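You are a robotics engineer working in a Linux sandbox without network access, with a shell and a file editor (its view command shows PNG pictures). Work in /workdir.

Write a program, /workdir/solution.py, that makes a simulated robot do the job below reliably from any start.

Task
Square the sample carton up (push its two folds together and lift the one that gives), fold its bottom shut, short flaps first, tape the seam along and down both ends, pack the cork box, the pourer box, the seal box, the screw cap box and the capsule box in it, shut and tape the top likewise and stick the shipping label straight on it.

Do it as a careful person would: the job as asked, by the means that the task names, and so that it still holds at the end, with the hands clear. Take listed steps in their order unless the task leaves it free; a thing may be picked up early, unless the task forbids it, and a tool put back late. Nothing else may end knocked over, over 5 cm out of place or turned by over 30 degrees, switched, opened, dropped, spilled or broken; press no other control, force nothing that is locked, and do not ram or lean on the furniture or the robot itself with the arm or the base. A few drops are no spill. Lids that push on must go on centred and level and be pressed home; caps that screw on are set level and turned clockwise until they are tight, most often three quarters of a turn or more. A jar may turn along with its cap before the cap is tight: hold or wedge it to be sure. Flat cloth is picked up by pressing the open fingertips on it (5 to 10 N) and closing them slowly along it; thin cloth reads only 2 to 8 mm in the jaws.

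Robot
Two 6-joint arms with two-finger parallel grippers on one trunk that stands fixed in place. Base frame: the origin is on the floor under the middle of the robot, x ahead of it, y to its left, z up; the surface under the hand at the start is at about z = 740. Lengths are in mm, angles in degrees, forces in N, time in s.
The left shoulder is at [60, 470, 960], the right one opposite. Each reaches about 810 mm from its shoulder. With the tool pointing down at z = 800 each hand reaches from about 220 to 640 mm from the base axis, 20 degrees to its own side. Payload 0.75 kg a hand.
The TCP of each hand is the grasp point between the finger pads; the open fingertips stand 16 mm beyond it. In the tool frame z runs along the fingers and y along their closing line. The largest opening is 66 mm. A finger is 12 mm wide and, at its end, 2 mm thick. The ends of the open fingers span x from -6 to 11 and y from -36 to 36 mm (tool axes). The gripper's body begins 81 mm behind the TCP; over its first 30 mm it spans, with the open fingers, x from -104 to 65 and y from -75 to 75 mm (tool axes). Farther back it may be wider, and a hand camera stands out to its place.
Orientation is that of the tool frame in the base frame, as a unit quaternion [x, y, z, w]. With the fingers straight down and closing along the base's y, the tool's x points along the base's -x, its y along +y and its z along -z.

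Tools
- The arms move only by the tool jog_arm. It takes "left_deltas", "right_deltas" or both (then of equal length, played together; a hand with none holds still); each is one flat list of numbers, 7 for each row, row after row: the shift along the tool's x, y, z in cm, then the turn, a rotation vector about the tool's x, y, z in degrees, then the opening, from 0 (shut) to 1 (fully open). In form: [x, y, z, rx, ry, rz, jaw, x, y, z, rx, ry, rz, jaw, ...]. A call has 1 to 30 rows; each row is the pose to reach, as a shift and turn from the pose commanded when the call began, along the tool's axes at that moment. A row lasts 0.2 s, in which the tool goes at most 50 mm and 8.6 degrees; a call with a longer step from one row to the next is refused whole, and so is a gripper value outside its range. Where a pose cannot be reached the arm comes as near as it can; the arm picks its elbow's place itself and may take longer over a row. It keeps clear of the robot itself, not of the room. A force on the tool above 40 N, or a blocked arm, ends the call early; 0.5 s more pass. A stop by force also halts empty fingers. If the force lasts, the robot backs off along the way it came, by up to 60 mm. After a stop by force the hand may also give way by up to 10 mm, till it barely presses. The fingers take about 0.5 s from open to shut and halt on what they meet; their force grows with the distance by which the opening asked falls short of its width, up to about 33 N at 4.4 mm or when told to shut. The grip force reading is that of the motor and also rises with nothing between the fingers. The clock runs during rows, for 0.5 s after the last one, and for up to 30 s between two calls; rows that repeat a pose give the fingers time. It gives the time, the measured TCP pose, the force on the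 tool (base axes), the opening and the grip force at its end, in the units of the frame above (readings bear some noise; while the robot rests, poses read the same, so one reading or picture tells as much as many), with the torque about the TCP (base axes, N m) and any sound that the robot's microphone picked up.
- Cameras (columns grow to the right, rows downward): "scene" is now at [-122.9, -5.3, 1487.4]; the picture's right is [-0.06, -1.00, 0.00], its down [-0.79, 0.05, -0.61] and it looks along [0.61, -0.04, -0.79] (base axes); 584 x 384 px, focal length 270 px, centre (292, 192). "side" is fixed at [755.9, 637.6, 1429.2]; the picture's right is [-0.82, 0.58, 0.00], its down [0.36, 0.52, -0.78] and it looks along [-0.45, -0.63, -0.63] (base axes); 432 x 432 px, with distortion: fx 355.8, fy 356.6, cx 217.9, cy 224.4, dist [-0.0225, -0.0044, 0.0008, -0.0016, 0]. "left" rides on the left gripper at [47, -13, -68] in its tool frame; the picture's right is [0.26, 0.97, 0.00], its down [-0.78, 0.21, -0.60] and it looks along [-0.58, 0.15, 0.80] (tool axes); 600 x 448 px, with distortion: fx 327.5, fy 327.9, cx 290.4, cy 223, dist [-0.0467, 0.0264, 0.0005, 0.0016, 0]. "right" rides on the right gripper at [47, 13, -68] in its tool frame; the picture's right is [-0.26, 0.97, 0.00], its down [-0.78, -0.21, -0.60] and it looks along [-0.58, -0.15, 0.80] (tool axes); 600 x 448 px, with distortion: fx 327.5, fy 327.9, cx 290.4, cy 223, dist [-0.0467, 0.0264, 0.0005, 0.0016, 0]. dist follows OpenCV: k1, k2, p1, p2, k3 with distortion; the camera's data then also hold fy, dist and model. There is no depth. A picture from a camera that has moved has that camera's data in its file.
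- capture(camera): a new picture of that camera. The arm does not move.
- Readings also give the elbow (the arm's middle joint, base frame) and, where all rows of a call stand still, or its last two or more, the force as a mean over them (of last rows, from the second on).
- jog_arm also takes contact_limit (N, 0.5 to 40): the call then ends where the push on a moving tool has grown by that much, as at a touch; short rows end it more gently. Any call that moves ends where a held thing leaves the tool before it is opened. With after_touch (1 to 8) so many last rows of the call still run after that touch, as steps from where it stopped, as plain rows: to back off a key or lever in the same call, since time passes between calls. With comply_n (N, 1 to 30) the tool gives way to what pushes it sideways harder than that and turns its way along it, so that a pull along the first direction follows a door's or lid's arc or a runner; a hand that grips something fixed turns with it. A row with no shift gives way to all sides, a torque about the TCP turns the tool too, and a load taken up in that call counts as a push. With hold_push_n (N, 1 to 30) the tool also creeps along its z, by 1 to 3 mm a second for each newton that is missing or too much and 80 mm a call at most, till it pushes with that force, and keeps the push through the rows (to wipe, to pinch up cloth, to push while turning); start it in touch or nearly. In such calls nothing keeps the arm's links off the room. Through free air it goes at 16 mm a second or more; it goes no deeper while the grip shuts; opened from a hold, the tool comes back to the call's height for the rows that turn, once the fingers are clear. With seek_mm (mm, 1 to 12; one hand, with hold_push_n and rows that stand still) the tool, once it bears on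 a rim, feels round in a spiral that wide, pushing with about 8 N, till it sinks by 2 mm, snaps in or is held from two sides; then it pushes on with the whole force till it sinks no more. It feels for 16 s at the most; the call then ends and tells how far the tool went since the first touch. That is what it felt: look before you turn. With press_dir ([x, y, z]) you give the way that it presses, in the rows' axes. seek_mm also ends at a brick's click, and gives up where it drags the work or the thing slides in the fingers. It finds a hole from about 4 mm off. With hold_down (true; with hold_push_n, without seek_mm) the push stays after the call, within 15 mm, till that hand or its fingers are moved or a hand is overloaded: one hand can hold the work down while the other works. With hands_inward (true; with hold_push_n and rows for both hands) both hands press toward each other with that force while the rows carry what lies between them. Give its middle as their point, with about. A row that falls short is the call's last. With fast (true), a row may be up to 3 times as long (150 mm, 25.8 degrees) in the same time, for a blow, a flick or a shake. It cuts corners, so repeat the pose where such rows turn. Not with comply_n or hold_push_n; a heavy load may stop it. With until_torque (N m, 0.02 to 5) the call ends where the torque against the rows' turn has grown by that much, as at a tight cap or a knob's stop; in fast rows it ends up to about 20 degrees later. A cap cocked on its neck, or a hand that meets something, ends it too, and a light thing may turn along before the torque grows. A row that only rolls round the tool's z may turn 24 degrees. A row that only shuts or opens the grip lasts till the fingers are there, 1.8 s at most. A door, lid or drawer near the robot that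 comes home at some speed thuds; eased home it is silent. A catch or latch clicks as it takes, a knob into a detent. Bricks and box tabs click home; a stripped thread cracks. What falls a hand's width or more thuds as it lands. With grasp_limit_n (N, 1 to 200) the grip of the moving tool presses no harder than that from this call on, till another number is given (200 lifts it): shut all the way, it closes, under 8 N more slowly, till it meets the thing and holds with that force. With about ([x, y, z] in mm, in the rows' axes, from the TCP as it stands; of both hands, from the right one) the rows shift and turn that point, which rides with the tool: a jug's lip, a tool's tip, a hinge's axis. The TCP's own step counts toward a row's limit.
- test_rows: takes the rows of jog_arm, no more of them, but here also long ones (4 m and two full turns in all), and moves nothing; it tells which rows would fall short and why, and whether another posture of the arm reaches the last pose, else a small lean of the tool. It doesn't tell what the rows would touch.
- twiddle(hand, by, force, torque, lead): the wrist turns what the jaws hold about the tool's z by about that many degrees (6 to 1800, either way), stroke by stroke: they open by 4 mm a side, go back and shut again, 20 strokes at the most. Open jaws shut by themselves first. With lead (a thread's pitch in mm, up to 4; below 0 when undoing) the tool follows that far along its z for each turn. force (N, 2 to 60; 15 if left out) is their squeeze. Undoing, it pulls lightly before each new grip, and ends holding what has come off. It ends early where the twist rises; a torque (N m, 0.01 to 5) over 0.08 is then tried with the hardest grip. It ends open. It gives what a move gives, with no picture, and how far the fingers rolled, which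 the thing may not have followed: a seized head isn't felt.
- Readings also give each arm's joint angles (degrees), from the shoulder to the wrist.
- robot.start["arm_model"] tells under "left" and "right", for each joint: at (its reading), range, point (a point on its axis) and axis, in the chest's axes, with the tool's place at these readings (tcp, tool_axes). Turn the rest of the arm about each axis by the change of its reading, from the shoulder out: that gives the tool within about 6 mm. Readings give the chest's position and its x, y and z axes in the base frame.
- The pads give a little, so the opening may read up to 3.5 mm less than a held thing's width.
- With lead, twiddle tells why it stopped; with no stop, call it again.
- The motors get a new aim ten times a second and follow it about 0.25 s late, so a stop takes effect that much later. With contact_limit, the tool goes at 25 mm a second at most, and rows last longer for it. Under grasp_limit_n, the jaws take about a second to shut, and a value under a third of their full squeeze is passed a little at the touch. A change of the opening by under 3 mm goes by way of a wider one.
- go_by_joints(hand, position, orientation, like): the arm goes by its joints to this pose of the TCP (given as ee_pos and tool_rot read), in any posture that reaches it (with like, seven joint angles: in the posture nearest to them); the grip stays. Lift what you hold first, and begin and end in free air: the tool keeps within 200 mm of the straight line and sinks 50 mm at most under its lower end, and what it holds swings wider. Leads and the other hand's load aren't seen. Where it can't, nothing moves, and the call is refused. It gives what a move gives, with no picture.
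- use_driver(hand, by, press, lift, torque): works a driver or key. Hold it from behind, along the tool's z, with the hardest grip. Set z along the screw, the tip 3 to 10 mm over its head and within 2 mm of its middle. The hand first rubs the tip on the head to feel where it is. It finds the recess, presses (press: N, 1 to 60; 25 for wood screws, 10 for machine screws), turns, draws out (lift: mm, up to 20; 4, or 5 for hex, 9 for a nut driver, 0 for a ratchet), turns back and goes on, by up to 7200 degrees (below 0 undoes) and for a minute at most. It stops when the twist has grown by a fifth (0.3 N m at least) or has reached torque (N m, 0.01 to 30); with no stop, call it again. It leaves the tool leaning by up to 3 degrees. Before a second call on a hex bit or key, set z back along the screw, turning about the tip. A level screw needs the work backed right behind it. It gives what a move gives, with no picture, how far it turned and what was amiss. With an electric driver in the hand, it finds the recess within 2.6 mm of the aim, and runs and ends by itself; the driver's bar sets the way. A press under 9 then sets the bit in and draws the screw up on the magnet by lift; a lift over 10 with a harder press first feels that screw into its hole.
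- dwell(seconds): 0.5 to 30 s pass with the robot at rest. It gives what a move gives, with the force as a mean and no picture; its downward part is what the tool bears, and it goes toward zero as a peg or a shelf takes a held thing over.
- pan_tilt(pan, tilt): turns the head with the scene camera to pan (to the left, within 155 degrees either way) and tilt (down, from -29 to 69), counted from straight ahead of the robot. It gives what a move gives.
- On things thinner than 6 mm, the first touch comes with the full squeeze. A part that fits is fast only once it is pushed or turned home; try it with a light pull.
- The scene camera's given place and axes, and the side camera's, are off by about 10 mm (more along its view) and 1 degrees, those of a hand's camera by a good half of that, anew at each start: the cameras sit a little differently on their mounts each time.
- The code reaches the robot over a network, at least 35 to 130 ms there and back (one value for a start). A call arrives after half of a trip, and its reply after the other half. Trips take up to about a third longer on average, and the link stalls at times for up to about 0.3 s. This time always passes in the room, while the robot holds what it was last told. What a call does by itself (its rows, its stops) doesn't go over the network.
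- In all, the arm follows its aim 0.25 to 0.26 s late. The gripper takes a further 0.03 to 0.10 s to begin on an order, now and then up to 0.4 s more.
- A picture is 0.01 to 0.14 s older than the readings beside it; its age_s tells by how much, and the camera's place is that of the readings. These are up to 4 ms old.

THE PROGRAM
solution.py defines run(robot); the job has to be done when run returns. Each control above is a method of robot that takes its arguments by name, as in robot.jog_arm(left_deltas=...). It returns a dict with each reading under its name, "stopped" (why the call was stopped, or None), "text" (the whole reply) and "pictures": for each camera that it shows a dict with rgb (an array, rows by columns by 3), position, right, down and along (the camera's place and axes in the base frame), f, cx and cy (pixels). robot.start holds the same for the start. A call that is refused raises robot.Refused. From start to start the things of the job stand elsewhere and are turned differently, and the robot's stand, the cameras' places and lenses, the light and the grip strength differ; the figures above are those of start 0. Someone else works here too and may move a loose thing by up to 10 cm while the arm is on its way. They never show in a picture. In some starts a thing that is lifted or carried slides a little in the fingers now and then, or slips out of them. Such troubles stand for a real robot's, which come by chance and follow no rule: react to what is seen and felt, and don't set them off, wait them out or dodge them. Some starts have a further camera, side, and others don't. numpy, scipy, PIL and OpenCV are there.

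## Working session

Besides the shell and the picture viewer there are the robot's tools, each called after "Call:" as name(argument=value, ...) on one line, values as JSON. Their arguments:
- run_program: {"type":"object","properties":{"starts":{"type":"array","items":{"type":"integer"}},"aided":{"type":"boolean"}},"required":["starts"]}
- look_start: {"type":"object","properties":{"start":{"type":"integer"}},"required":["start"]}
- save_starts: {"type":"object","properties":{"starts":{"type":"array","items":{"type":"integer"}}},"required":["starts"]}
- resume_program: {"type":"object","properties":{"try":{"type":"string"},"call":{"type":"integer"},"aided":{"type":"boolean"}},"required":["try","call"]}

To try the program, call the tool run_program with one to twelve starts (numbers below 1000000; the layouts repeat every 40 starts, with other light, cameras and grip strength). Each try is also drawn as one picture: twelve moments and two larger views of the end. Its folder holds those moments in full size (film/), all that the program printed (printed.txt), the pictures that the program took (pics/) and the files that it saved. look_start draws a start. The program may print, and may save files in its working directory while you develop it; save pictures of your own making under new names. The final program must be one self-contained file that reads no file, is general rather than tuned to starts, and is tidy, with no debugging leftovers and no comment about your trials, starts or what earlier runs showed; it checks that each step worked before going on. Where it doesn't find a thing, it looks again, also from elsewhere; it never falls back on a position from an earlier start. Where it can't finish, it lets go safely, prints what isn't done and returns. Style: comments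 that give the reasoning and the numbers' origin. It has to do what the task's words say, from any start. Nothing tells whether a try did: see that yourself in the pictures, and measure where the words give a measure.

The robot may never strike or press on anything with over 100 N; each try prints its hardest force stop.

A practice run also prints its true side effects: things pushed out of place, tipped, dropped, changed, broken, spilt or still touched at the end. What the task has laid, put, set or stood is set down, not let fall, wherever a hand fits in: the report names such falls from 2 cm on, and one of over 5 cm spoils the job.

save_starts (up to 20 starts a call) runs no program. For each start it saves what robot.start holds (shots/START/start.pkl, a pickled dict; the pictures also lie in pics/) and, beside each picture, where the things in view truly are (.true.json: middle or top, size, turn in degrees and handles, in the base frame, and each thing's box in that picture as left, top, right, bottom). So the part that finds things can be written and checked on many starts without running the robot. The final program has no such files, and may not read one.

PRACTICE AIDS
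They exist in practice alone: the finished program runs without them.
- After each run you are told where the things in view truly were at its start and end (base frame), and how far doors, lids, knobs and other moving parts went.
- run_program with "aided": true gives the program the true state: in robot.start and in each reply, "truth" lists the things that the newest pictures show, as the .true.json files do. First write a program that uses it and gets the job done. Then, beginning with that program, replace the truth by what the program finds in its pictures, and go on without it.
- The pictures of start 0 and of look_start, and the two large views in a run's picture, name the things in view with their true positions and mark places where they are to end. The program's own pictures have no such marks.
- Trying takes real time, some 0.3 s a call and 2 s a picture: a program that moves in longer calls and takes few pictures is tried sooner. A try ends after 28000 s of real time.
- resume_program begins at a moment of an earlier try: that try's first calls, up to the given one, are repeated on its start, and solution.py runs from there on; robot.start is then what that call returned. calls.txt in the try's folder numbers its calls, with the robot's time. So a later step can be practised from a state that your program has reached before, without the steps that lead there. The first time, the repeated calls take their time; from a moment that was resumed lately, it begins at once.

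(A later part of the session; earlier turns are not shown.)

```bash
cd /workdir && cat src/job.py && grep -n "def tow" -A75 src/pack.py
```

```text
from label import *

# ---- The job ----

def near(x, y, yaw, xs, ys, yaws):
    """Places around this one, the nearest first."""
    steps = sorted(product(xs, ys, yaws), key=lambda d: np.hypot(d[0], d[1]) + 3 * abs(d[2]))
    return [np.add([x, y, yaw], d) for d in steps]

def low_points(poses, opening):
    """Where the hand comes low enough to meet a box (40 mm high)."""
    P = np.vstack([apply(T, hand_points(opening)) for T in poses])
    return P[P[:, 2] < TABLE + 55]

def swept(C, carry, step, margin=0):
    """The points through which the carton passes in a carry."""
    shell = apply(inv(middle(C)), skin([(T, np.add(size, 2 * margin)) for T, size in C.blocks()], step))
    return np.vstack([apply(M, shell) for M in carry.frames])

class Job(Labeller):
    def fixtures(self):
        """The things that have to stay where they are. The boxes can be set aside, so the plans leave them out."""
        return Blocks([block for name in ("gun", "label", "leaflet") for block in self.things[name]])

    def rate_taping(self, x, floor):
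        """Here the carton is taped both ways up, and its top flaps are folded."""
        C, room = Carton(*x, BOTTOM_UP), self.room(["flat carton", "carton", "gun", *BOXES])
        value = min(self.fixtures().distance(skin(C.blocks(), 40)) - 15, self.inside_table(C.at(-LENGTH / 2, -WIDTH / 2, 0)) / 5 + 14)
        gun, upright = np.vstack([hand_points(22), apply(inv(GUN_HUNG), skin(GUN, 40))]), Carton(*x, UPRIGHT)
        ways = [[gun_over(D, *stop[:3]) @ GUN_HUNG for stage in tape_way() for stop in stage.stops] for D in (C, upright)]
        checks = [lambda way=way: self.rate("right", way, gun, room, floor) + 6 for way in ways] + [lambda: self.rate("left", poses_of(pressing_way(C)), hand_points(66), room, floor)]
        checks += [lambda h=h: self.best_flap_style(upright, h, room)[0] for h in HANDS]
        return least(value, floor, checks + [lambda: self.rate_carries([(upright, shifting(upright, upright))], 99, floor) + 4])

    def rate_carries(self, carries, value, floor):
        room = self.room(["flat carton", "carton", *BOXES])
        checks = [lambda c=c: self.fixtures().distance(swept(*c, 40)) - 10 for c in carries]
        return least(value, floor, checks + [lambda c=c, h=h: best_of(*self.carry_options(h, *c, room))[0] for c in carries for h in HANDS])

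    def to_taping(self, C):
        return shifting(C, self.taping)

    def rate_folding(self, x, floor):
        """Here its bottom flaps are folded, and later it is turned over."""
        C, room = Carton(*x, BOTTOM_UP, SPRUNG), self.room(["flat carton", "carton", *BOXES])
        value = least(self.inside_table(C.at(0, -WIDTH / 2, 0)), floor, [lambda h=h: self.best_flap_style(C, h, room)[0] for h in HANDS])
        taped = C.folded(*SHUT)
        value = min(value, self.fixtures().distance(swept(taped, overturning(taped, Carton(*x, UPRIGHT)), 40)) - 8)
        return self.rate_carries([(C, self.to_taping(C))], value, floor)

    def packing_carries(self, x):
        """x: the packing place, and whether the carton goes there while it is turned over or only afterwards."""
        taped, packing = self.folding.folded(*SHUT), Carton(*x[:3], UPRIGHT)
        landing = packing if x[3] else packing.placed(x[0], self.folding.y, self.folding.yaw)
        return [(taped, overturning(taped, landing)), (packing, self.to_taping(packing))] + [(landing, shifting(landing, packing))] * (not x[3])

    def rate_packing(self, x, floor):
        """The left hand reaches the far slots if the carton's middle is within about 600 mm of its shoulder."""
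        C = Carton(*x[:3], UPRIGHT)
        return self.rate_carries(self.packing_carries(x), min(self.inside_table(C.at(0, -40, 0)), (612 - np.hypot(*(x[:2] - SHOULDER["left"][:2]))) / 3), floor)

    def lay_out(self):
        """Choose where the carton is taped, folded and packed, and gather the points near the table that it and the left hand
        will pass. Each search begins where, by the arms' kinematics, that step has the most reserve on an empty table."""
        self.taping = Carton(*self.choose("tape the carton", near(370, -190, -49, range(-15, 46, 15), range(-20, 41, 10), range(-6, 7, 3)), self.rate_taping, 10), BOTTOM_UP)
        self.folding = Carton(*self.choose("fold the carton", near(360, -130, -90, range(-30, 61, 15), range(-30, 31, 15), (-5, 0, 5)), self.rate_folding, 10), BOTTOM_UP)
        places = near(355, -40, -77, range(-45, 46, 15), range(-30, 46, 15), (-8, 0, 8))
        x = self.choose("pack the carton", [np.r_[place, direct] for direct in (1, 0) for place in places], self.rate_packing, 5)
        self.packing, self.landing = Carton(*x[:3], UPRIGHT), self.packing_carries(x)[0][1].result
        room, points = self.room(["flat carton", *BOXES]), []
        for C, carry in [(self.folding, self.to_taping(self.folding)), *self.packing_carries(x)]:
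            P, style = swept(C, carry, 25, 15), best_of(*self.carry_options("left", C, carry, room))[1]
            points += [P[P[:, 2] < TABLE + 50], low_points(poses_of(carry_way("left", carry, *style)), 66)]
        self.keep_out = self.later = np.vstack(points)
        self.gun_home, self.gape = self.where["gun"], 2.0

    def make_room(self):
        """Set the boxes aside that are in the way, and drag the flat carton to where both hands can work on it."""
        x, reserve = self.flat_place()
        for _ in range(4):
            now, room = self.where["flat carton"], self.room(["flat carton", *BOXES])
            if travel(now, x) < 4 or self.rate_flat(now, -99) > max(reserve - 5, 0):
                x = now
            F, footprints = on_table(x), [skin(bulk("flat carton", y), 25) for y in np.linspace(now, x, 5)]
            ways = [(fold_way(F, "left", self.best_fold(F, "left", room)[1]), 0), (poses_of(raise_way(F, self.folding, "left", self.best_raise(F, "left", room)[1])), 66)]
            self.keep_out = np.vstack([self.later, *footprints, *(low_points(*way) for way in ways)])
            self.clear()
            if x is now:
                return
            self.drag(x)

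    def look_round(self):
        """See what has been moved meanwhile."""
        views = [self.view("scene")]
        for name in ("gun", "label", *BOXES):
            if name in self.things or name in BOXES and name in self.where:
                self.spot(name, views, 0.6)
        if self.carton:
            self.follow_carton(views, *[SPRUNG] * (self.carton.flaps == SHUT))
        else:
            (self.follow_lying if self.gape > 10 else self.follow_flat)(views)
        for name in set(BOXES) & set(self.where) - set(self.things):
            self.retrieve(name)

    def withdraw(self):
        """Set a box that is still in the jaws down where it was taken, let go of all else and park the arms."""
        for h, (name, way) in list(self.holding.items()):
            with suppress(Stuck):
                self.release(h, name, [shifted(T, 2 * UP) for T in way[::-1]])
                self.put(name, self.where[name])
        self.holding.clear()
        self.let_go()
        self.park()

    def persist(self, step, tries=3):
        """Do a step; where it gets stuck, let go, see how things lie now and begin it again."""
        for left in reversed(range(tries)):
            try:
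                return step()
            except Stuck as trouble:
                if not left:
                    raise
                self.note("trouble", trouble, None)
                print(f"Trying again, as {trouble}.")
                self.withdraw()
                self.look_round()

    def try_to(self, step):
        """Like persist, for a step without which the job may still go on."""
        try:
            self.persist(step, 2)
        except Stuck as trouble:
            print(f"Going on, although {trouble}.")
            self.withdraw()

    def square(self):
        def once():
            while self.gape < 30:
                height = next(heights, None)
                if not height:
                    raise Stuck("the flat carton does not open")
                self.make_room()
                self.open_up(height)
            self.stand_up()

        # The right fold's notch lies about 10 mm over the table; further tries go a little above and below that.
        heights = iter((10.5, 10.5, 11, 10, 11.5, 10.5, 9.5, 12))
        self.persist(once, 5)
        self.keep_out = self.later

    def move_carton(self, make):
        def once():
            self.clear()
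            self.carry(make)

        self.look_round()
        self.persist(once)

    def close_bottom(self):
        self.persist(lambda: self.shut_flaps(self.folding), 2)
        self.move_carton(self.to_taping)

    def close_top(self):
        self.move_carton(self.to_taping)
        self.persist(lambda: self.shut_flaps(self.taping), 2)

    def seal(self):
        """Tape the upper seam, again if the pictures show a bare stretch, and see that the gun ends where it lay."""
        def once():
            if "gun" not in self.things:
                self.try_to(self.recover_gun)
            if self.carton.flaps == SHUT and not self.bare_stretches():
                return
            if travel([self.carton.x, self.carton.y, self.carton.yaw], [self.taping.x, self.taping.y, self.taping.yaw]) > 25:
                self.try_to(lambda: self.carry(self.to_taping))
            self.press_shut()
            with ExitStack() as afterwards:
                afterwards.callback(self.lift_left)
                self.spot_carton([self.peek("right", self.carton.at(60, 0, -30), (260, 400)), self.view("scene")])
                self.take_gun()
                afterwards.callback(self.put_gun_back)
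                self.tape(next(asides))
            self.follow_carton(self.glance(*HANDS), SPRUNG)
            bare = self.bare_stretches()
            if bare:
                raise Stuck("the tape does not take on the " + " and the ".join(bare))

        def tidy_up():
            if "gun" not in self.things:
                self.recover_gun()
            if travel(self.where["gun"], self.gun_home) > 40:
                self.take_gun()
                self.put_gun_back()

        asides = iter((0, 4, -6, 8, 0))
        self.persist(once, 5)
        self.try_to(tidy_up)

    def turn_over(self):
        """At the taping place the left wrist would flip in the turn, so the carton first goes back to the folding place."""
        self.move_carton(lambda C: shifting(C, self.folding))
        self.move_carton(lambda C: (overturning if C.rim == BOTTOM_UP else shifting)(C, self.landing))
        if self.landing.y != self.packing.y:
            self.move_carton(lambda C: shifting(C, self.packing))

    def fill(self):
        def once():
            if not all(self.slot_plan(name, self.carton)[2] for name in BOXES if name in self.where):
                self.carry(lambda C: shifting(C, self.packing))
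            self.park("right")
            for name in BOXES:
                if name in self.where:
                    self.pack(name)

        self.persist(once, 6)

    def label(self):
        """Try again as long as the label has stayed on its feeder."""
        def once():
            self.stick_label(self.take_label())
            self.park("left")
            return self.label_turn()

        for _ in range(3):
            self.look_round()
            turned = self.persist(once)
            self.park()
            if turned is not None or self.spot("label", [self.view("scene")], 0.6) is None:
                break
        if turned is None or abs(turned) > 8:
            raise Stuck("the label is not on the carton" if turned is None else f"the label lies {turned:.0f} degrees askew")

def run(robot):
    job = Job(robot)
    steps = [("find the things", job.survey), ("plan the work", job.lay_out), ("square the carton up", job.square), ("fold its bottom shut", job.close_bottom),
             ("tape the bottom", job.seal), ("turn the carton over", job.turn_over), ("pack the boxes", job.fill), ("shut the top", job.close_top),
             ("tape the top", job.seal), ("stick the label on", job.label)]
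    for k, (_, step) in enumerate(steps):
        try:
            step()
        except Stuck as trouble:
            with suppress(Stuck):
                job.withdraw()
            print(f"Stopped, as {trouble}. Not done: " + ", ".join(what for what, _ in steps[k:]) + ".")
            return
    print("The carton is packed, taped and labelled.")
153:    def tow(self, name):
154-        """Where neither hand can grip a box, the shut fingertips press on it and draw it to where one can."""
155-        x, room, height = self.where[name], self.room([name]), BOXES[name][2]
156-        others = Blocks([block for other, blocks in self.things.items() if other != name for block in blocks])
157-
158-        def way(h, by, azimuth, pitch, roll):
159-            # They press a little short of the box's middle; beside the platform, where they have no room there, near its far side.
160-            top = np.r_[self.where[name][:2] + ([14, 0] if x[0] < 250 else -8 * unit(by)), TABLE + height + 3]
161-            R = aimed(heading(np.r_[x[:2], 0] - SHOULDER[h]) + azimuth, pitch, roll)
162-            return [tip_at(top + [*(f * by), z], R) for f, z in ((0, 40), (0, 0), (0.5, 0), (1, 0), (1, 40))]
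163-
164-        def rate(option, floor):
165-            h, by = option[:2]
166-            outlines = [skin(bulk(name, x + [*(f * by), 0]), 25) for f in (0.3, 0.65, 1)]
167-            pressing = lambda: self.guard_gap(h, self.command(h, ik(h, way(*option)[1]), 0, -4 * UP), hand_points(0)) - 4
168-            checks = [lambda: self.rate(h, way(*option), hand_points(0, 20), room, floor), pressing, lambda: reserves(tuple(by))]
169-            return least(min(min(map(others.distance, outlines)), self.inside_table(outlines[-1])), floor, checks)
170-
171-        reserves = cache(lambda by: max(self.best_grip(h, name, x + [*by, 0], ANY_GRIP, room, 8)[0] for h in HANDS))
172-        options = [(h, far * yawed(a)[:2, 0], azimuth, pitch, roll) for far in (50, 90) for a in range(0, 360, 30) for h in HANDS
173-                   for pitch, azimuth, roll in product((55, 38, 78), (0, -25, 25), (0, 180, 90))]
174-        h, by, *style = self.choose(f"draw the {name} box nearer", options, rate, 8)
175-        self.park(OTHER[h])
176-        stops = self.approach(lambda: {h: way(h, by, *style)}, {h: 0.0}, lambda: on_table([*self.where[name][:2], 0]), lambda views: self.follow(name, h, views))[h]
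177-        # The pads grip the box better than the box grips the table: 4 N down makes about 2 N of drag.
178-        pull = np.r_[2 * unit(by), -4]
179-        self.lead(f"the {name} box", **{h: [stops[1], Stop(push=-4 * UP), Stop(push=pull), *stops[2:4], Stop(push=FREE), stops[4]]}, step=10)
180-        self.put(name, self.where[name] + [*by, 0])
181-        self.follow(name, h, self.glance(h))
182-
183-    def free_spot(self, h, name, tilt):
184-        """Where this hand can set the box down, held at this tilt, so that the left hand can take it from there as it needs to.
185-        The left hand's spots are final, so they also lie off the ways of the carton and the hands."""
186-        room, final = self.room([name]), h == "left"
187-        later = self.room([name, "flat carton"], carton=self.packing.blocks()) if final else room
188-        taken = Blocks([block for other, blocks in self.things.items() if other != name for block in blocks])
189-        next_grips = grips([SLOTS[name].tilt] if final else [0, 20, -20])[:6 - 4 * final]
190-
191-        def rate(option, floor):
192-            x, own = option[0], bulk(name, option[0])
193-            outline = skin(own, 25)
194-            value = min(taken.distance(outline) - 12, self.inside_table(outline), Blocks(own).distance(self.keep_out) - 6 if final else 99)
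195-            if value > max(floor, 0):
196-                value = min(value, self.best_grip(h, name, x, [option[1]], room)[0])
197-            if value > max(floor, 0):
198-                value = min(value, self.best_grip("left", name, x, next_grips, later, 10)[0])
199-            return value
200-
201-        spots = sorted(product(range(200, 620, 20), range(100, 460, 20) if final else range(-100, 140, 20)),
202-                       key=lambda p: np.hypot(p[0] - 400, 1.5 * (p[1] - 400)) * final - p[1] * (not final))
203-        spots = [p for p in spots if min(taken.distance(np.array([[*p, TABLE + 10]])) - 33, self.inside_table(np.array(p)) - 21) > 0]
204-        return self.choose(f"set the {name} box aside", (((*p, yaw), Grip(0, tilt, 0, 8)) for p in spots for yaw in range(0, 360, 30)), rate, 9)
205-
206-    def stage(self, name):
207-        """Set a box aside; where the left hand can't get it, the right one first hands it over by way of the table."""
208-        for _ in range(5):
209-            room = self.room([name])
210-            values = {h: self.best_grip(h, name, self.where[name], ANY_GRIP, room)[0] for h in HANDS}
211-            h = "left" if values["left"] >= min(2, values["right"]) else "right"
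212-            if values[h] < 0:
213-                self.tow(name)
214-                continue
215-            self.park(OTHER[h])
216-            grip = self.pick(h, name, ANY_GRIP)
217-            if grip:
218-                x, down = self.free_spot(h, name, grip.tilt)
219-                self.release(h, name, [shifted(T, (2.5 + abs(grip.lean) / 4) * UP) for T in pick_way(name, x, down)[::-1]])
220-                self.put(name, x)
221-                self.follow(name, h, self.glance(h))
222-                if h == "left":
223-                    return
224-                self.park(h)
225-        raise Stuck(f"the {name} box cannot be moved")
226-
227-    def awkward(self, name):
228-        """Whether the box lies where the carton or the hands have to go, or where the left hand won't get it for packing."""
```

```bash
cd /workdir && cat src/handle.py && wc -l src/*.py
```

```text
from flaps import *

# ---- Taping ----

def grip_on_gun(slant, at=-202, deep=7):
    """The TCP in the gun's frame: across the handle, `at` along it, the fingers at this slant to it."""
    return pose([at, -34, deep], ry(np.radians(90 - slant)))

def rocked(grip, rock):
    """The same once the gun has rocked by that angle about the fingers' axis."""
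    return grip @ pose([0, 0, 0], yawed(-rock))

# The gun is too heavy in front for the jaws alone. It is taken with the fingers slanting forward; lifted, it tips in them until
# the handle's end lies against the hand camera's bracket, at a slant of 35 degrees, and there it sits firmly.
HUNG = np.array([35.5, -202, 7])
GUN_HUNG, GUN_WEIGHT, GUN_MIDDLE = grip_on_gun(*HUNG), 3.0, np.array([-141, -52, 0])
GunGrip = namedtuple("GunGrip", "slant askew")
# The roll, and the roller with the tape that runs to it.
GUN_PARTS = [Part((*CARDBOARD, "red", "yellow"), drum(-103, -61, 53.5, -24.5, 24.5)),
             Part(CARDBOARD, np.vstack([drum(0, 0, ROLLER, -24, 24), corners((-62, -60), (-30, -28), (-24, 24))]))]

def gun_over(C, u, z, lean, v=0):
    """The gun with its roller at (u, v, z) of the carton, on its way toward -u; lean 0 is nose down, above 0 the handle trails."""
    a, b = -cosd(lean) * UP - sind(lean) * C.u, sind(lean) * UP - cosd(lean) * C.u
    return pose(C.at(u, v, z), np.column_stack([a, b, np.cross(a, b)]))

# face: the outward normal (u, v, z) of the face that the roller is on or near; stops: (u, z, lean, share of the full push).
Stage = namedtuple("Stage", "name face stops")
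FAR_END, TOP, NEAR_END = np.array([1, 0, 0]), np.array([0, 0, 1]), np.array([-1, 0, 0])
# The tape takes from about 4.5 N on. On an end wall that push rocks the gun by some 8 degrees; on top the roller
# drags with about 1.5 N.
PUSH, ROCK, DRAG = 6.5, 8.0, 1.5

def tape_way():
    """One strip: up the far end wall, along the seam, down the near wall, where tipping the gun back and pulling cuts it.

    On the walls the gun leans as far as the arm allows, and on top so that the push passes through the grip. On a face the
    roller's middle is 14 mm from the card's. It catches on the carton's edges, so it goes round them through the air."""
    return [Stage("near", FAR_END, [(150, -60, 45, 0)]),
            Stage("near", FAR_END, [(143, -60, 45, 0)]),
            Stage("touch", FAR_END, [(136, -60, 45, 0), (136, -60, 45, 1)]),
            *(Stage("roll", FAR_END, [(136, z, 45, 1)]) for z in (-38, -12)),
            Stage("over", FAR_END, [(136, 2, 45, 0.9), (134, 18, 37, 0.4), (118, 27, 18, 0), (98, 27, -6, 0)]),
            Stage("near", TOP, [(94, 19, -10, 0)]),
            Stage("roll", TOP, [(92, 14, -10, 0), (90, 14, -10, 1), (65, 14, -10, 1)]),
            *(Stage("roll", TOP, [(u, 14, -10, 1)]) for u in (20, -25, -72, -113)),
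            Stage("round", NEAR_END, [(-117, 14, -14, 0), (-126, 22, -32, 0), (-144, 10, -50, 0), (-149, -14, -58, 0)]),
            Stage("near", NEAR_END, [(-142, -18, -58, 0)]),
            Stage("touch", NEAR_END, [(-136, -18, -58, 0), (-136, -18, -58, 1)]),
            *(Stage("roll", NEAR_END, [(-136, z, -58, 1)]) for z in (-45, -72)),
            Stage("cut", NEAR_END, [(-139, -72, -58, 0), (-148, -70, -38, 0), (-200, -60, -33, 0), (-230, -30, -28, 0)])]

def handle_of(x):
    """Where the handle of the gun at x lies."""
    return np.r_[apply(gun_frame(x), [-275, -34, 0])[:2], x[2]]

def over_handle(x, ahead, z, roll, tilt):
    """The jaws across the line of the handle at x, pointing down and by `tilt` toward the gun's nose."""
    return pose(apply(on_table(x), [ahead, 0, z]), aimed(x[2], 90 - tilt, roll))

def steadying(C, u, azimuth, pitch, roll):
    """The left fingertips on a long flap, far enough from the seam for the gun (29 mm to either side) to pass."""
    return tip_at(C.at(u, 62, CARD / 2), aimed(C.yaw + azimuth, pitch, roll))

class Taper(Folder):
    def gun_way(self, G, grip, pivot=None):
        """The hand over its grip on the gun that lies at G: 60 mm up, down at it, and high enough for the hanging gun."""
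        T = swung(G @ grip_on_gun(grip.slant), apply(G, grip_on_gun(grip.slant)[:3, 3] if pivot is None else pivot), UP, grip.askew)
        return [shifted(T, z * UP) for z in (60, 0, 110 + 3 * (grip.slant - 50))]

    def gun_grips(self, G, pivot=None):
        """The grips, and their rating. Where the gun points straight away from the shoulder, the forearm would have to roll past
        its stop; then the hand comes a little askew. Near the shoulder or the platform it comes more steeply."""
        def rate(grip, floor):
            way = self.gun_way(G, grip, pivot)
            if self.ease("right", way) < -40:
                return -50
            postures = [ik("right", T) - self.offset["right"] for T in way]
            return min(*map(margin, postures), self.guard_gap("right", fk("right", postures[1]), hand_points(53)),
                       (np.linalg.norm(wrist("right", way[1])) - 190) / 2)

        return [GunGrip(slant, askew) for slant in (50, 56, 62, 68) for askew in (0, 4, -4, 8, -8, 12, -12)], rate

    def gun_grip(self, G, pivot=None):
        return self.choose("reach the tape gun", *self.gun_grips(G, pivot), 4)

    def take_gun(self):
        """Hold it lightly at first, so that it tips into its seat as it rises, and only then with full force."""
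        h, frame = "right", lambda: gun_frame(self.where["gun"])
        if "gun" not in self.things:
            raise Stuck("the tape gun does not lie ready")
        plan = lambda: {h: self.gun_way(frame(), self.gun_grip(frame()))}
        self.approach(plan, {h: 0.8}, frame, lambda views: self.follow("gun", h, views))
        way = plan()[h]
        self.go(h, way[0])
        self.lead("the way to the gun", right=way[:2], step=12)
        self.grip(right=0.0, hold=5, opts=dict(grasp_limit_n=13))
        del self.things["gun"]
        self.hang_gun(HUNG)
        self.lead("the gun", right=way[2], step=10)
        self.grip(right=0.0, hold=3, opts=dict(grasp_limit_n=200))
        self.check_gun()

    def check_gun(self):
        """The handle is 22 mm thick, and pries the jaws a little wider under load."""
        if not 17 < self.opening("right") < 30:
            raise Stuck("the tape gun is not in the jaws")

    def sight_gun(self, slide):
        """The tape has to lie within about 10 mm of the seam, and the gun may slide in the jaws (by about `slide` mm). The left
        camera looks along the seam at the roller and the roll, which tells how it sits. Returns whether they were seen."""
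        view, T = self.view("left").behind([apply(B, cuboid(np.add(size, 3))) for B, size in self.carton.blocks()]), self.tcp("right")
        shape = lambda x: moved(T @ inv(rocked(grip_on_gun(*x[:3]), x[3])), GUN_PARTS)
        fit = refine([view], shape, [*self.hung, 0], np.array([4, slide, 3, 3.0]), (30, 12, 4, 2))
        self.note("gun in hand", fit.x.round(1), fit.support * 100)
        if fit.support > 0.35:
            self.hang_gun(fit.x[:3])
        return fit.support > 0.35

    def put_gun_back(self):
        """The way of taking it, backward: its nose lands first and the table takes the weight over."""
        h, grip = "right", self.gun_grip(gun_frame(self.gun_home), GUN_MIDDLE)
        _, T, high = self.gun_way(gun_frame(self.gun_home), grip, GUN_MIDDLE)
        self.check_gun()
        if self.push[h].any() or self.clearance(h, self.goal[h], self.shape(h), self.room()) < 10:
            self.move(right=[Stop(push=FREE), shifted(self.want(h), 15 * np.sign((self.want(h)[:3, 3] - self.carton.T[:3, 3]) @ self.carton.u) * self.carton.u + 70 * UP)], step=10)
        self.go(h, shifted(high, -10 * UP), pace=0.8)
        self.lead("the table", right=shifted(T, 45 * UP), step=14)
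        self.load[h] = (GUN_WEIGHT / 2, self.load[h][1])
        self.move(right=shifted(T, UP), step=8, hold=1)
        self.held[h], self.load[h], self.point[h] = np.zeros((0, 3)), None, FINGERTIP
        self.grip(right=0.7)
        self.lead("the gun", right=shifted(T, 60 * UP), step=15)
        G = T @ inv(grip_on_gun(grip.slant))
        self.put("gun", [*G[:2, 3], heading(G[:3, 0])])
        self.follow("gun", h, self.glance(h))

    def hub_shows(self):
        """Whether the gun whose handle was found lies on its steel plate, which would else hide most of the roll's red hub."""
        H = on_table(self.where["gun handle"])
        views = [self.peek("right", apply(H, [150, 0, 40]), (240, 400), [0.65 * UP]), self.view("scene")]
        self.where["gun"] = np.r_[apply(H, [275, -34, 0])[:2], heading(H[:3, 0])]
        if self.spot("gun", views, 0.6) is None:
            return False
        hub = apply(on_table(self.where["gun"]), np.vstack([drum(-103, 61, radius, 54, 54) for radius in (12, 26)]))
        kinds = np.concatenate([view.kinds_at(hub) for view in views])
        self.note("hub", np.mean(kinds[kinds > 0] == KINDS.index("red")), None)
        return np.count_nonzero(kinds == KINDS.index("red")) > 0.75 * np.count_nonzero(kinds)

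    def relay_gun(self, flip):
        """Held by the very end of its handle, the gun swings freely in the jaws. It is lifted till it hangs straight down and
        laid down in its place, nose first; if the hand rolls half round meanwhile, it comes to lie on its other side."""
        h, room, chosen = "right", self.room(["gun handle"]), {}
        lifting = lambda roll, tilt: [over_handle(self.where["gun handle"], 0, z, roll, t) for z, t in ((115, tilt), (27, tilt), (180, tilt / 2), (340, 0))]

        def laying(roll, ahead, high, low):
            # The hand goes back in an arc about the nose, until the gun is flat enough for its nose to slide forward.
            arc = ((150, 340, 0), (205, 315, high), (150, 285, high), (80, 255, high), (30, 205, (high + low) / 2), (0, 145, low), (0, 30, low), (0, 115, low))
            return [over_handle(handle_of(self.gun_home), ahead + d, z, roll + 180 * flip, tilt) for d, z, tilt in arc]

        def plan():
            rate = lambda way, floor: self.rate(h, way, hand_points(66), room, floor)
            ups = {roll: best_of([lifting(roll, tilt) for tilt in (0, 20, -20, 35)], rate, 8) for roll in (0, 180)}
            downs = {roll: best_of([laying(roll, *style) for style in product((0, -50, 40, -100), (25, 40), (0, 15, -15))], rate, 8) for roll in (0, 180)}
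            roll = self.choose("lay the tape gun back", (0, 180), lambda roll, floor: min(ups[roll][0], downs[roll][0]), 8)
            chosen["down"] = downs[roll][1]
            return {h: ups[roll][1]}

        up = self.approach(plan, {h: 1.0}, lambda: on_table(self.where["gun handle"]), lambda views: self.follow("gun handle", h, views))[h]
        self.lead("the way to the gun", right=up[:2], step=12)
        self.grip(right=0.0, hold=5, opts=dict(grasp_limit_n=20))
        self.check_gun()
        del self.things["gun handle"]
        self.load[h] = (GUN_WEIGHT, np.zeros(3))
        self.lead("the gun", right=up[2:], step=12)
        self.held[h] = lattice((-40, 40), (-85, 85), (30, 285), step=45)
        self.go(h, chosen["down"][0], pace=0.5)
        self.held[h] = np.zeros((0, 3))
        self.lead("the gun", right=chosen["down"][1:3], step=12, deg=4)
        self.load[h] = (GUN_WEIGHT / 2, np.zeros(3))
        self.lead("the gun", right=chosen["down"][3:-1], step=10, deg=4)
        self.load[h] = None
        self.grip(right=1.0, opts=dict(grasp_limit_n=200))
        self.lead("the gun", right=chosen["down"][-1], step=15)
        self.put("gun handle", [*self.want(h)[:2, 3], self.gun_home[2]])

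    def recover_gun(self):
        """Find the gun after it has slipped out of the jaws, and see that it lies as it has to for taking."""
        for _ in range(4):
            self.park()
            self.where.pop("gun handle", None)
            if self.spot("gun handle", [self.view("scene")], 0.6) is None:
                self.put("gun handle", handle_of(self.gun_home))
                self.seek("gun handle", "right")
            right_side_up = self.hub_shows()
            if right_side_up and best_of(*self.gun_grips(gun_frame(self.where["gun"])), 4)[0] > 0:
                del self.things["gun handle"]
                return
            self.things.pop("gun", None)
            self.relay_gun(flip=not right_side_up)
        raise Stuck("the tape gun does not come to lie on its plate")

    def hang_gun(self, x):
        """From now on the right hand's pushes act at the roller."""
        self.hung, g = x, grip_on_gun(*x)
        self.gun, self.held["right"] = g, apply(inv(g), skin(GUN, 30))
        self.load["right"], self.point["right"] = (GUN_WEIGHT, apply(inv(g), [-110, -50, 0])), inv(g)[:3, 3]

    def pried(self):
        return self.opening("right") - self.handle_width

    def roll(self, face, stops):
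        """Lead the roller through these stops; returns its lag behind the last, in the carton's axes. The pads are narrow, so
        on a wall the push rocks the gun about the fingers' axis, and the wrist rolls against that. The jaws tell by how much:
        4 degrees within the pads' give, and 2.9 more for each mm that they are pried apart. Its slant grows by a fifth of that."""
        C, R, (u, z, _, share) = self.carton, self.carton.T[:3, :3], stops[-1]
        hold = lambda share: rocked(grip_on_gun(*self.hung + [abs(face[0]) * share * self.rock / 5, 0, 0]), -face[0] * share * self.rock)
        push, v = -R @ (PUSH * face + [DRAG * face[2], 0, 0]), self.lanes[face[0]]
        self.lead("the tape", step=8, deg=5, right=[Stop(shifted(gun_over(C, *stop[:3], v), R @ self.bias) @ hold(stop[3]), stop[3] * push) for stop in stops],
                  left=[Stop(push=0.5 * PUSH * max(face[0], 0) * stop[3] * C.u - 10 * UP) for stop in stops])
        self.rock = np.clip(4 + 2.9 * self.pried(), 5, 17) if share * face[0] else ROCK
        if u > -30 and z > 0:
            self.sight_gun(0.3)
        return [u, v, z] - apply(inv(C.T), (self.tcp("right") @ inv(hold(share)))[:3, 3])

    def run_stage(self, stage):
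        """The loaded arm strays by a centimetre or more, so most of each stage's error goes into the next one's aim (`bias`).
        Toward the card it is the other way round: the push is as planned when the aim lies where the roller really is.
        A pressed roller is brought only slowly toward +v, since that drags the handle off the bracket."""
        stops, pressed = stage.stops, stage.stops[-1][3]
        held = np.abs(stage.face) * pressed
        for _ in range(4):
            lag = self.roll(stage.face, stops)
            self.watch(f"{stage.name} {stops[-1][0]} {stops[-1][1]} lag {lag.round()} bias {self.bias.round()}")
            slack, stops = (lag + self.bias) * held, stops[-1:]
            if stage.name == "over" and (self.pried() > 1.4 or lag[0] < -9):
                # It is still held at the carton's edge and has to go higher.
                self.bias = self.bias + [-5, 0, 10]
                continue
            if np.linalg.norm(lag) > 30 and stage.name != "cut":
                break
            self.bias = self.bias + np.minimum(0.8 * lag, [30, 3 if pressed else 30, 30]) * (1 - held) - np.clip(slack, -8, 8)
            if stage.name != "touch" or np.linalg.norm(slack) < 3.5 or self.pried() > 3.5:
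                return
        if stage.name != "touch":
            raise Stuck("the tape gun's roller is caught")

    def steady(self):
        """Once the tape holds the flaps, the left hand makes way for the gun and keeps the carton down from the side."""
        C, h = self.carton, "left"
        self.lead("the flap", left=[Stop(push=FREE), Stop(shifted(self.want(h), 25 * UP), jaw=0.0)], step=14)
        way = lambda o: [shifted(steadying(C, *o), z * UP) for z in (25, 3)]
        options = sorted(((-70, az, pitch, roll) for az in (-60, -50, -70) for pitch in (35, 45) for roll in (0, 180)),
                         key=lambda o: gap(way(o)[0], self.want(h))[1] > 120)
        above, on = way(self.choose("steady the carton", options, lambda o, floor: self.ease(h, way(o))))
        self.go(h, above)
        self.lead("the flap", left=[on, Stop(push=-10 * UP)], step=12)

    def tape(self, aside=0):
        """The gun can only slip in its seat toward -v, and on the walls no camera sees that; so there it aims a little toward +v."""
        self.lanes = {1: 3 + aside, 0: 0, -1: 6 + aside}
        self.go("right", gun_over(self.carton, 125, 45, 20) @ self.gun, pace=0.8)
        if not self.sight_gun(6):
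            raise Stuck("the tape gun hangs askew")
        self.lead("the tape gun", right=[gun_over(self.carton, *stop) @ self.gun for stop in ((165, 20, 35), (165, -45, 45))], step=20)
        self.bias, self.rock, self.handle_width = np.zeros(3), ROCK, self.opening("right")
        for stage in tape_way():
            if stage.stops[0][0] == -72:
                self.steady()
            self.run_stage(stage)

    def bare_stretches(self):
        """Look at the seam and both end walls; returns the names of those that show bare card where the tape belongs. The
        tape is 0.1 to 0.25 redder (log red/green) than the card beside it. On an end wall it must reach 40 mm down."""
        C, across = self.carton, np.r_[-8:9:4, -62:-44:4, 46:63:4]
        self.grip(left=1.0, right=1.0, hold=0)
        views = [self.peek(h, C.at(90 * SIDE[h], 0, -20), (250, 400), (SIDE[h] * C.u, UP)) for h in HANDS] + [self.view("scene")]
        self.follow_carton(views, SPRUNG)
        C, bare = self.carton, []
        faces = {"seam": (UP, [(u, CARD / 2) for u in range(-110, 111, 10)]),
                 **{h + " end": (SIDE[h] * C.u, [(SIDE[h] * (LENGTH + CARD) / 2, z) for z in range(-12, -70, -7)]) for h in HANDS}}
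        for name, (normal, stations) in faces.items():
            P, excess = np.array([[C.at(u, v, z) for v in across] for u, z in stations]), np.full(len(stations), -1.0)
            for view in views:
                col, row, inside = view.pixels(P)
                seen, redness = inside & (view.kind[row, col] > 0), view.redness[row, col]
                if unit(view.T[:3, 3] - P.mean((0, 1))) @ normal > 0.25:
                    for k in np.flatnonzero(seen[:, :5].all(1) & (seen[:, 5:].sum(1) > 4)):
                        excess[k] = max(excess[k], np.median(redness[k, :5]) - np.median(redness[k, 5:][seen[k, 5:]]))
            self.note("tape " + name, (100 * excess).astype(int).tolist(), None)
            if np.count_nonzero(np.abs(excess[:5 if "end" in name else None]) < 0.04) > 1:
                bare.append(name)
        return bare
   173 src/arms.py
   109 src/body.py
   125 src/carry.py
   210 src/flaps.py
   293 src/handle.py
   246 src/job.py
   137 src/kin.py
    84 src/label.py
   257 src/look.py
   239 src/pack.py
   153 src/plan.py
    69 src/shapes.py
   220 src/sight.py
   237 src/square.py
  2552 total
```

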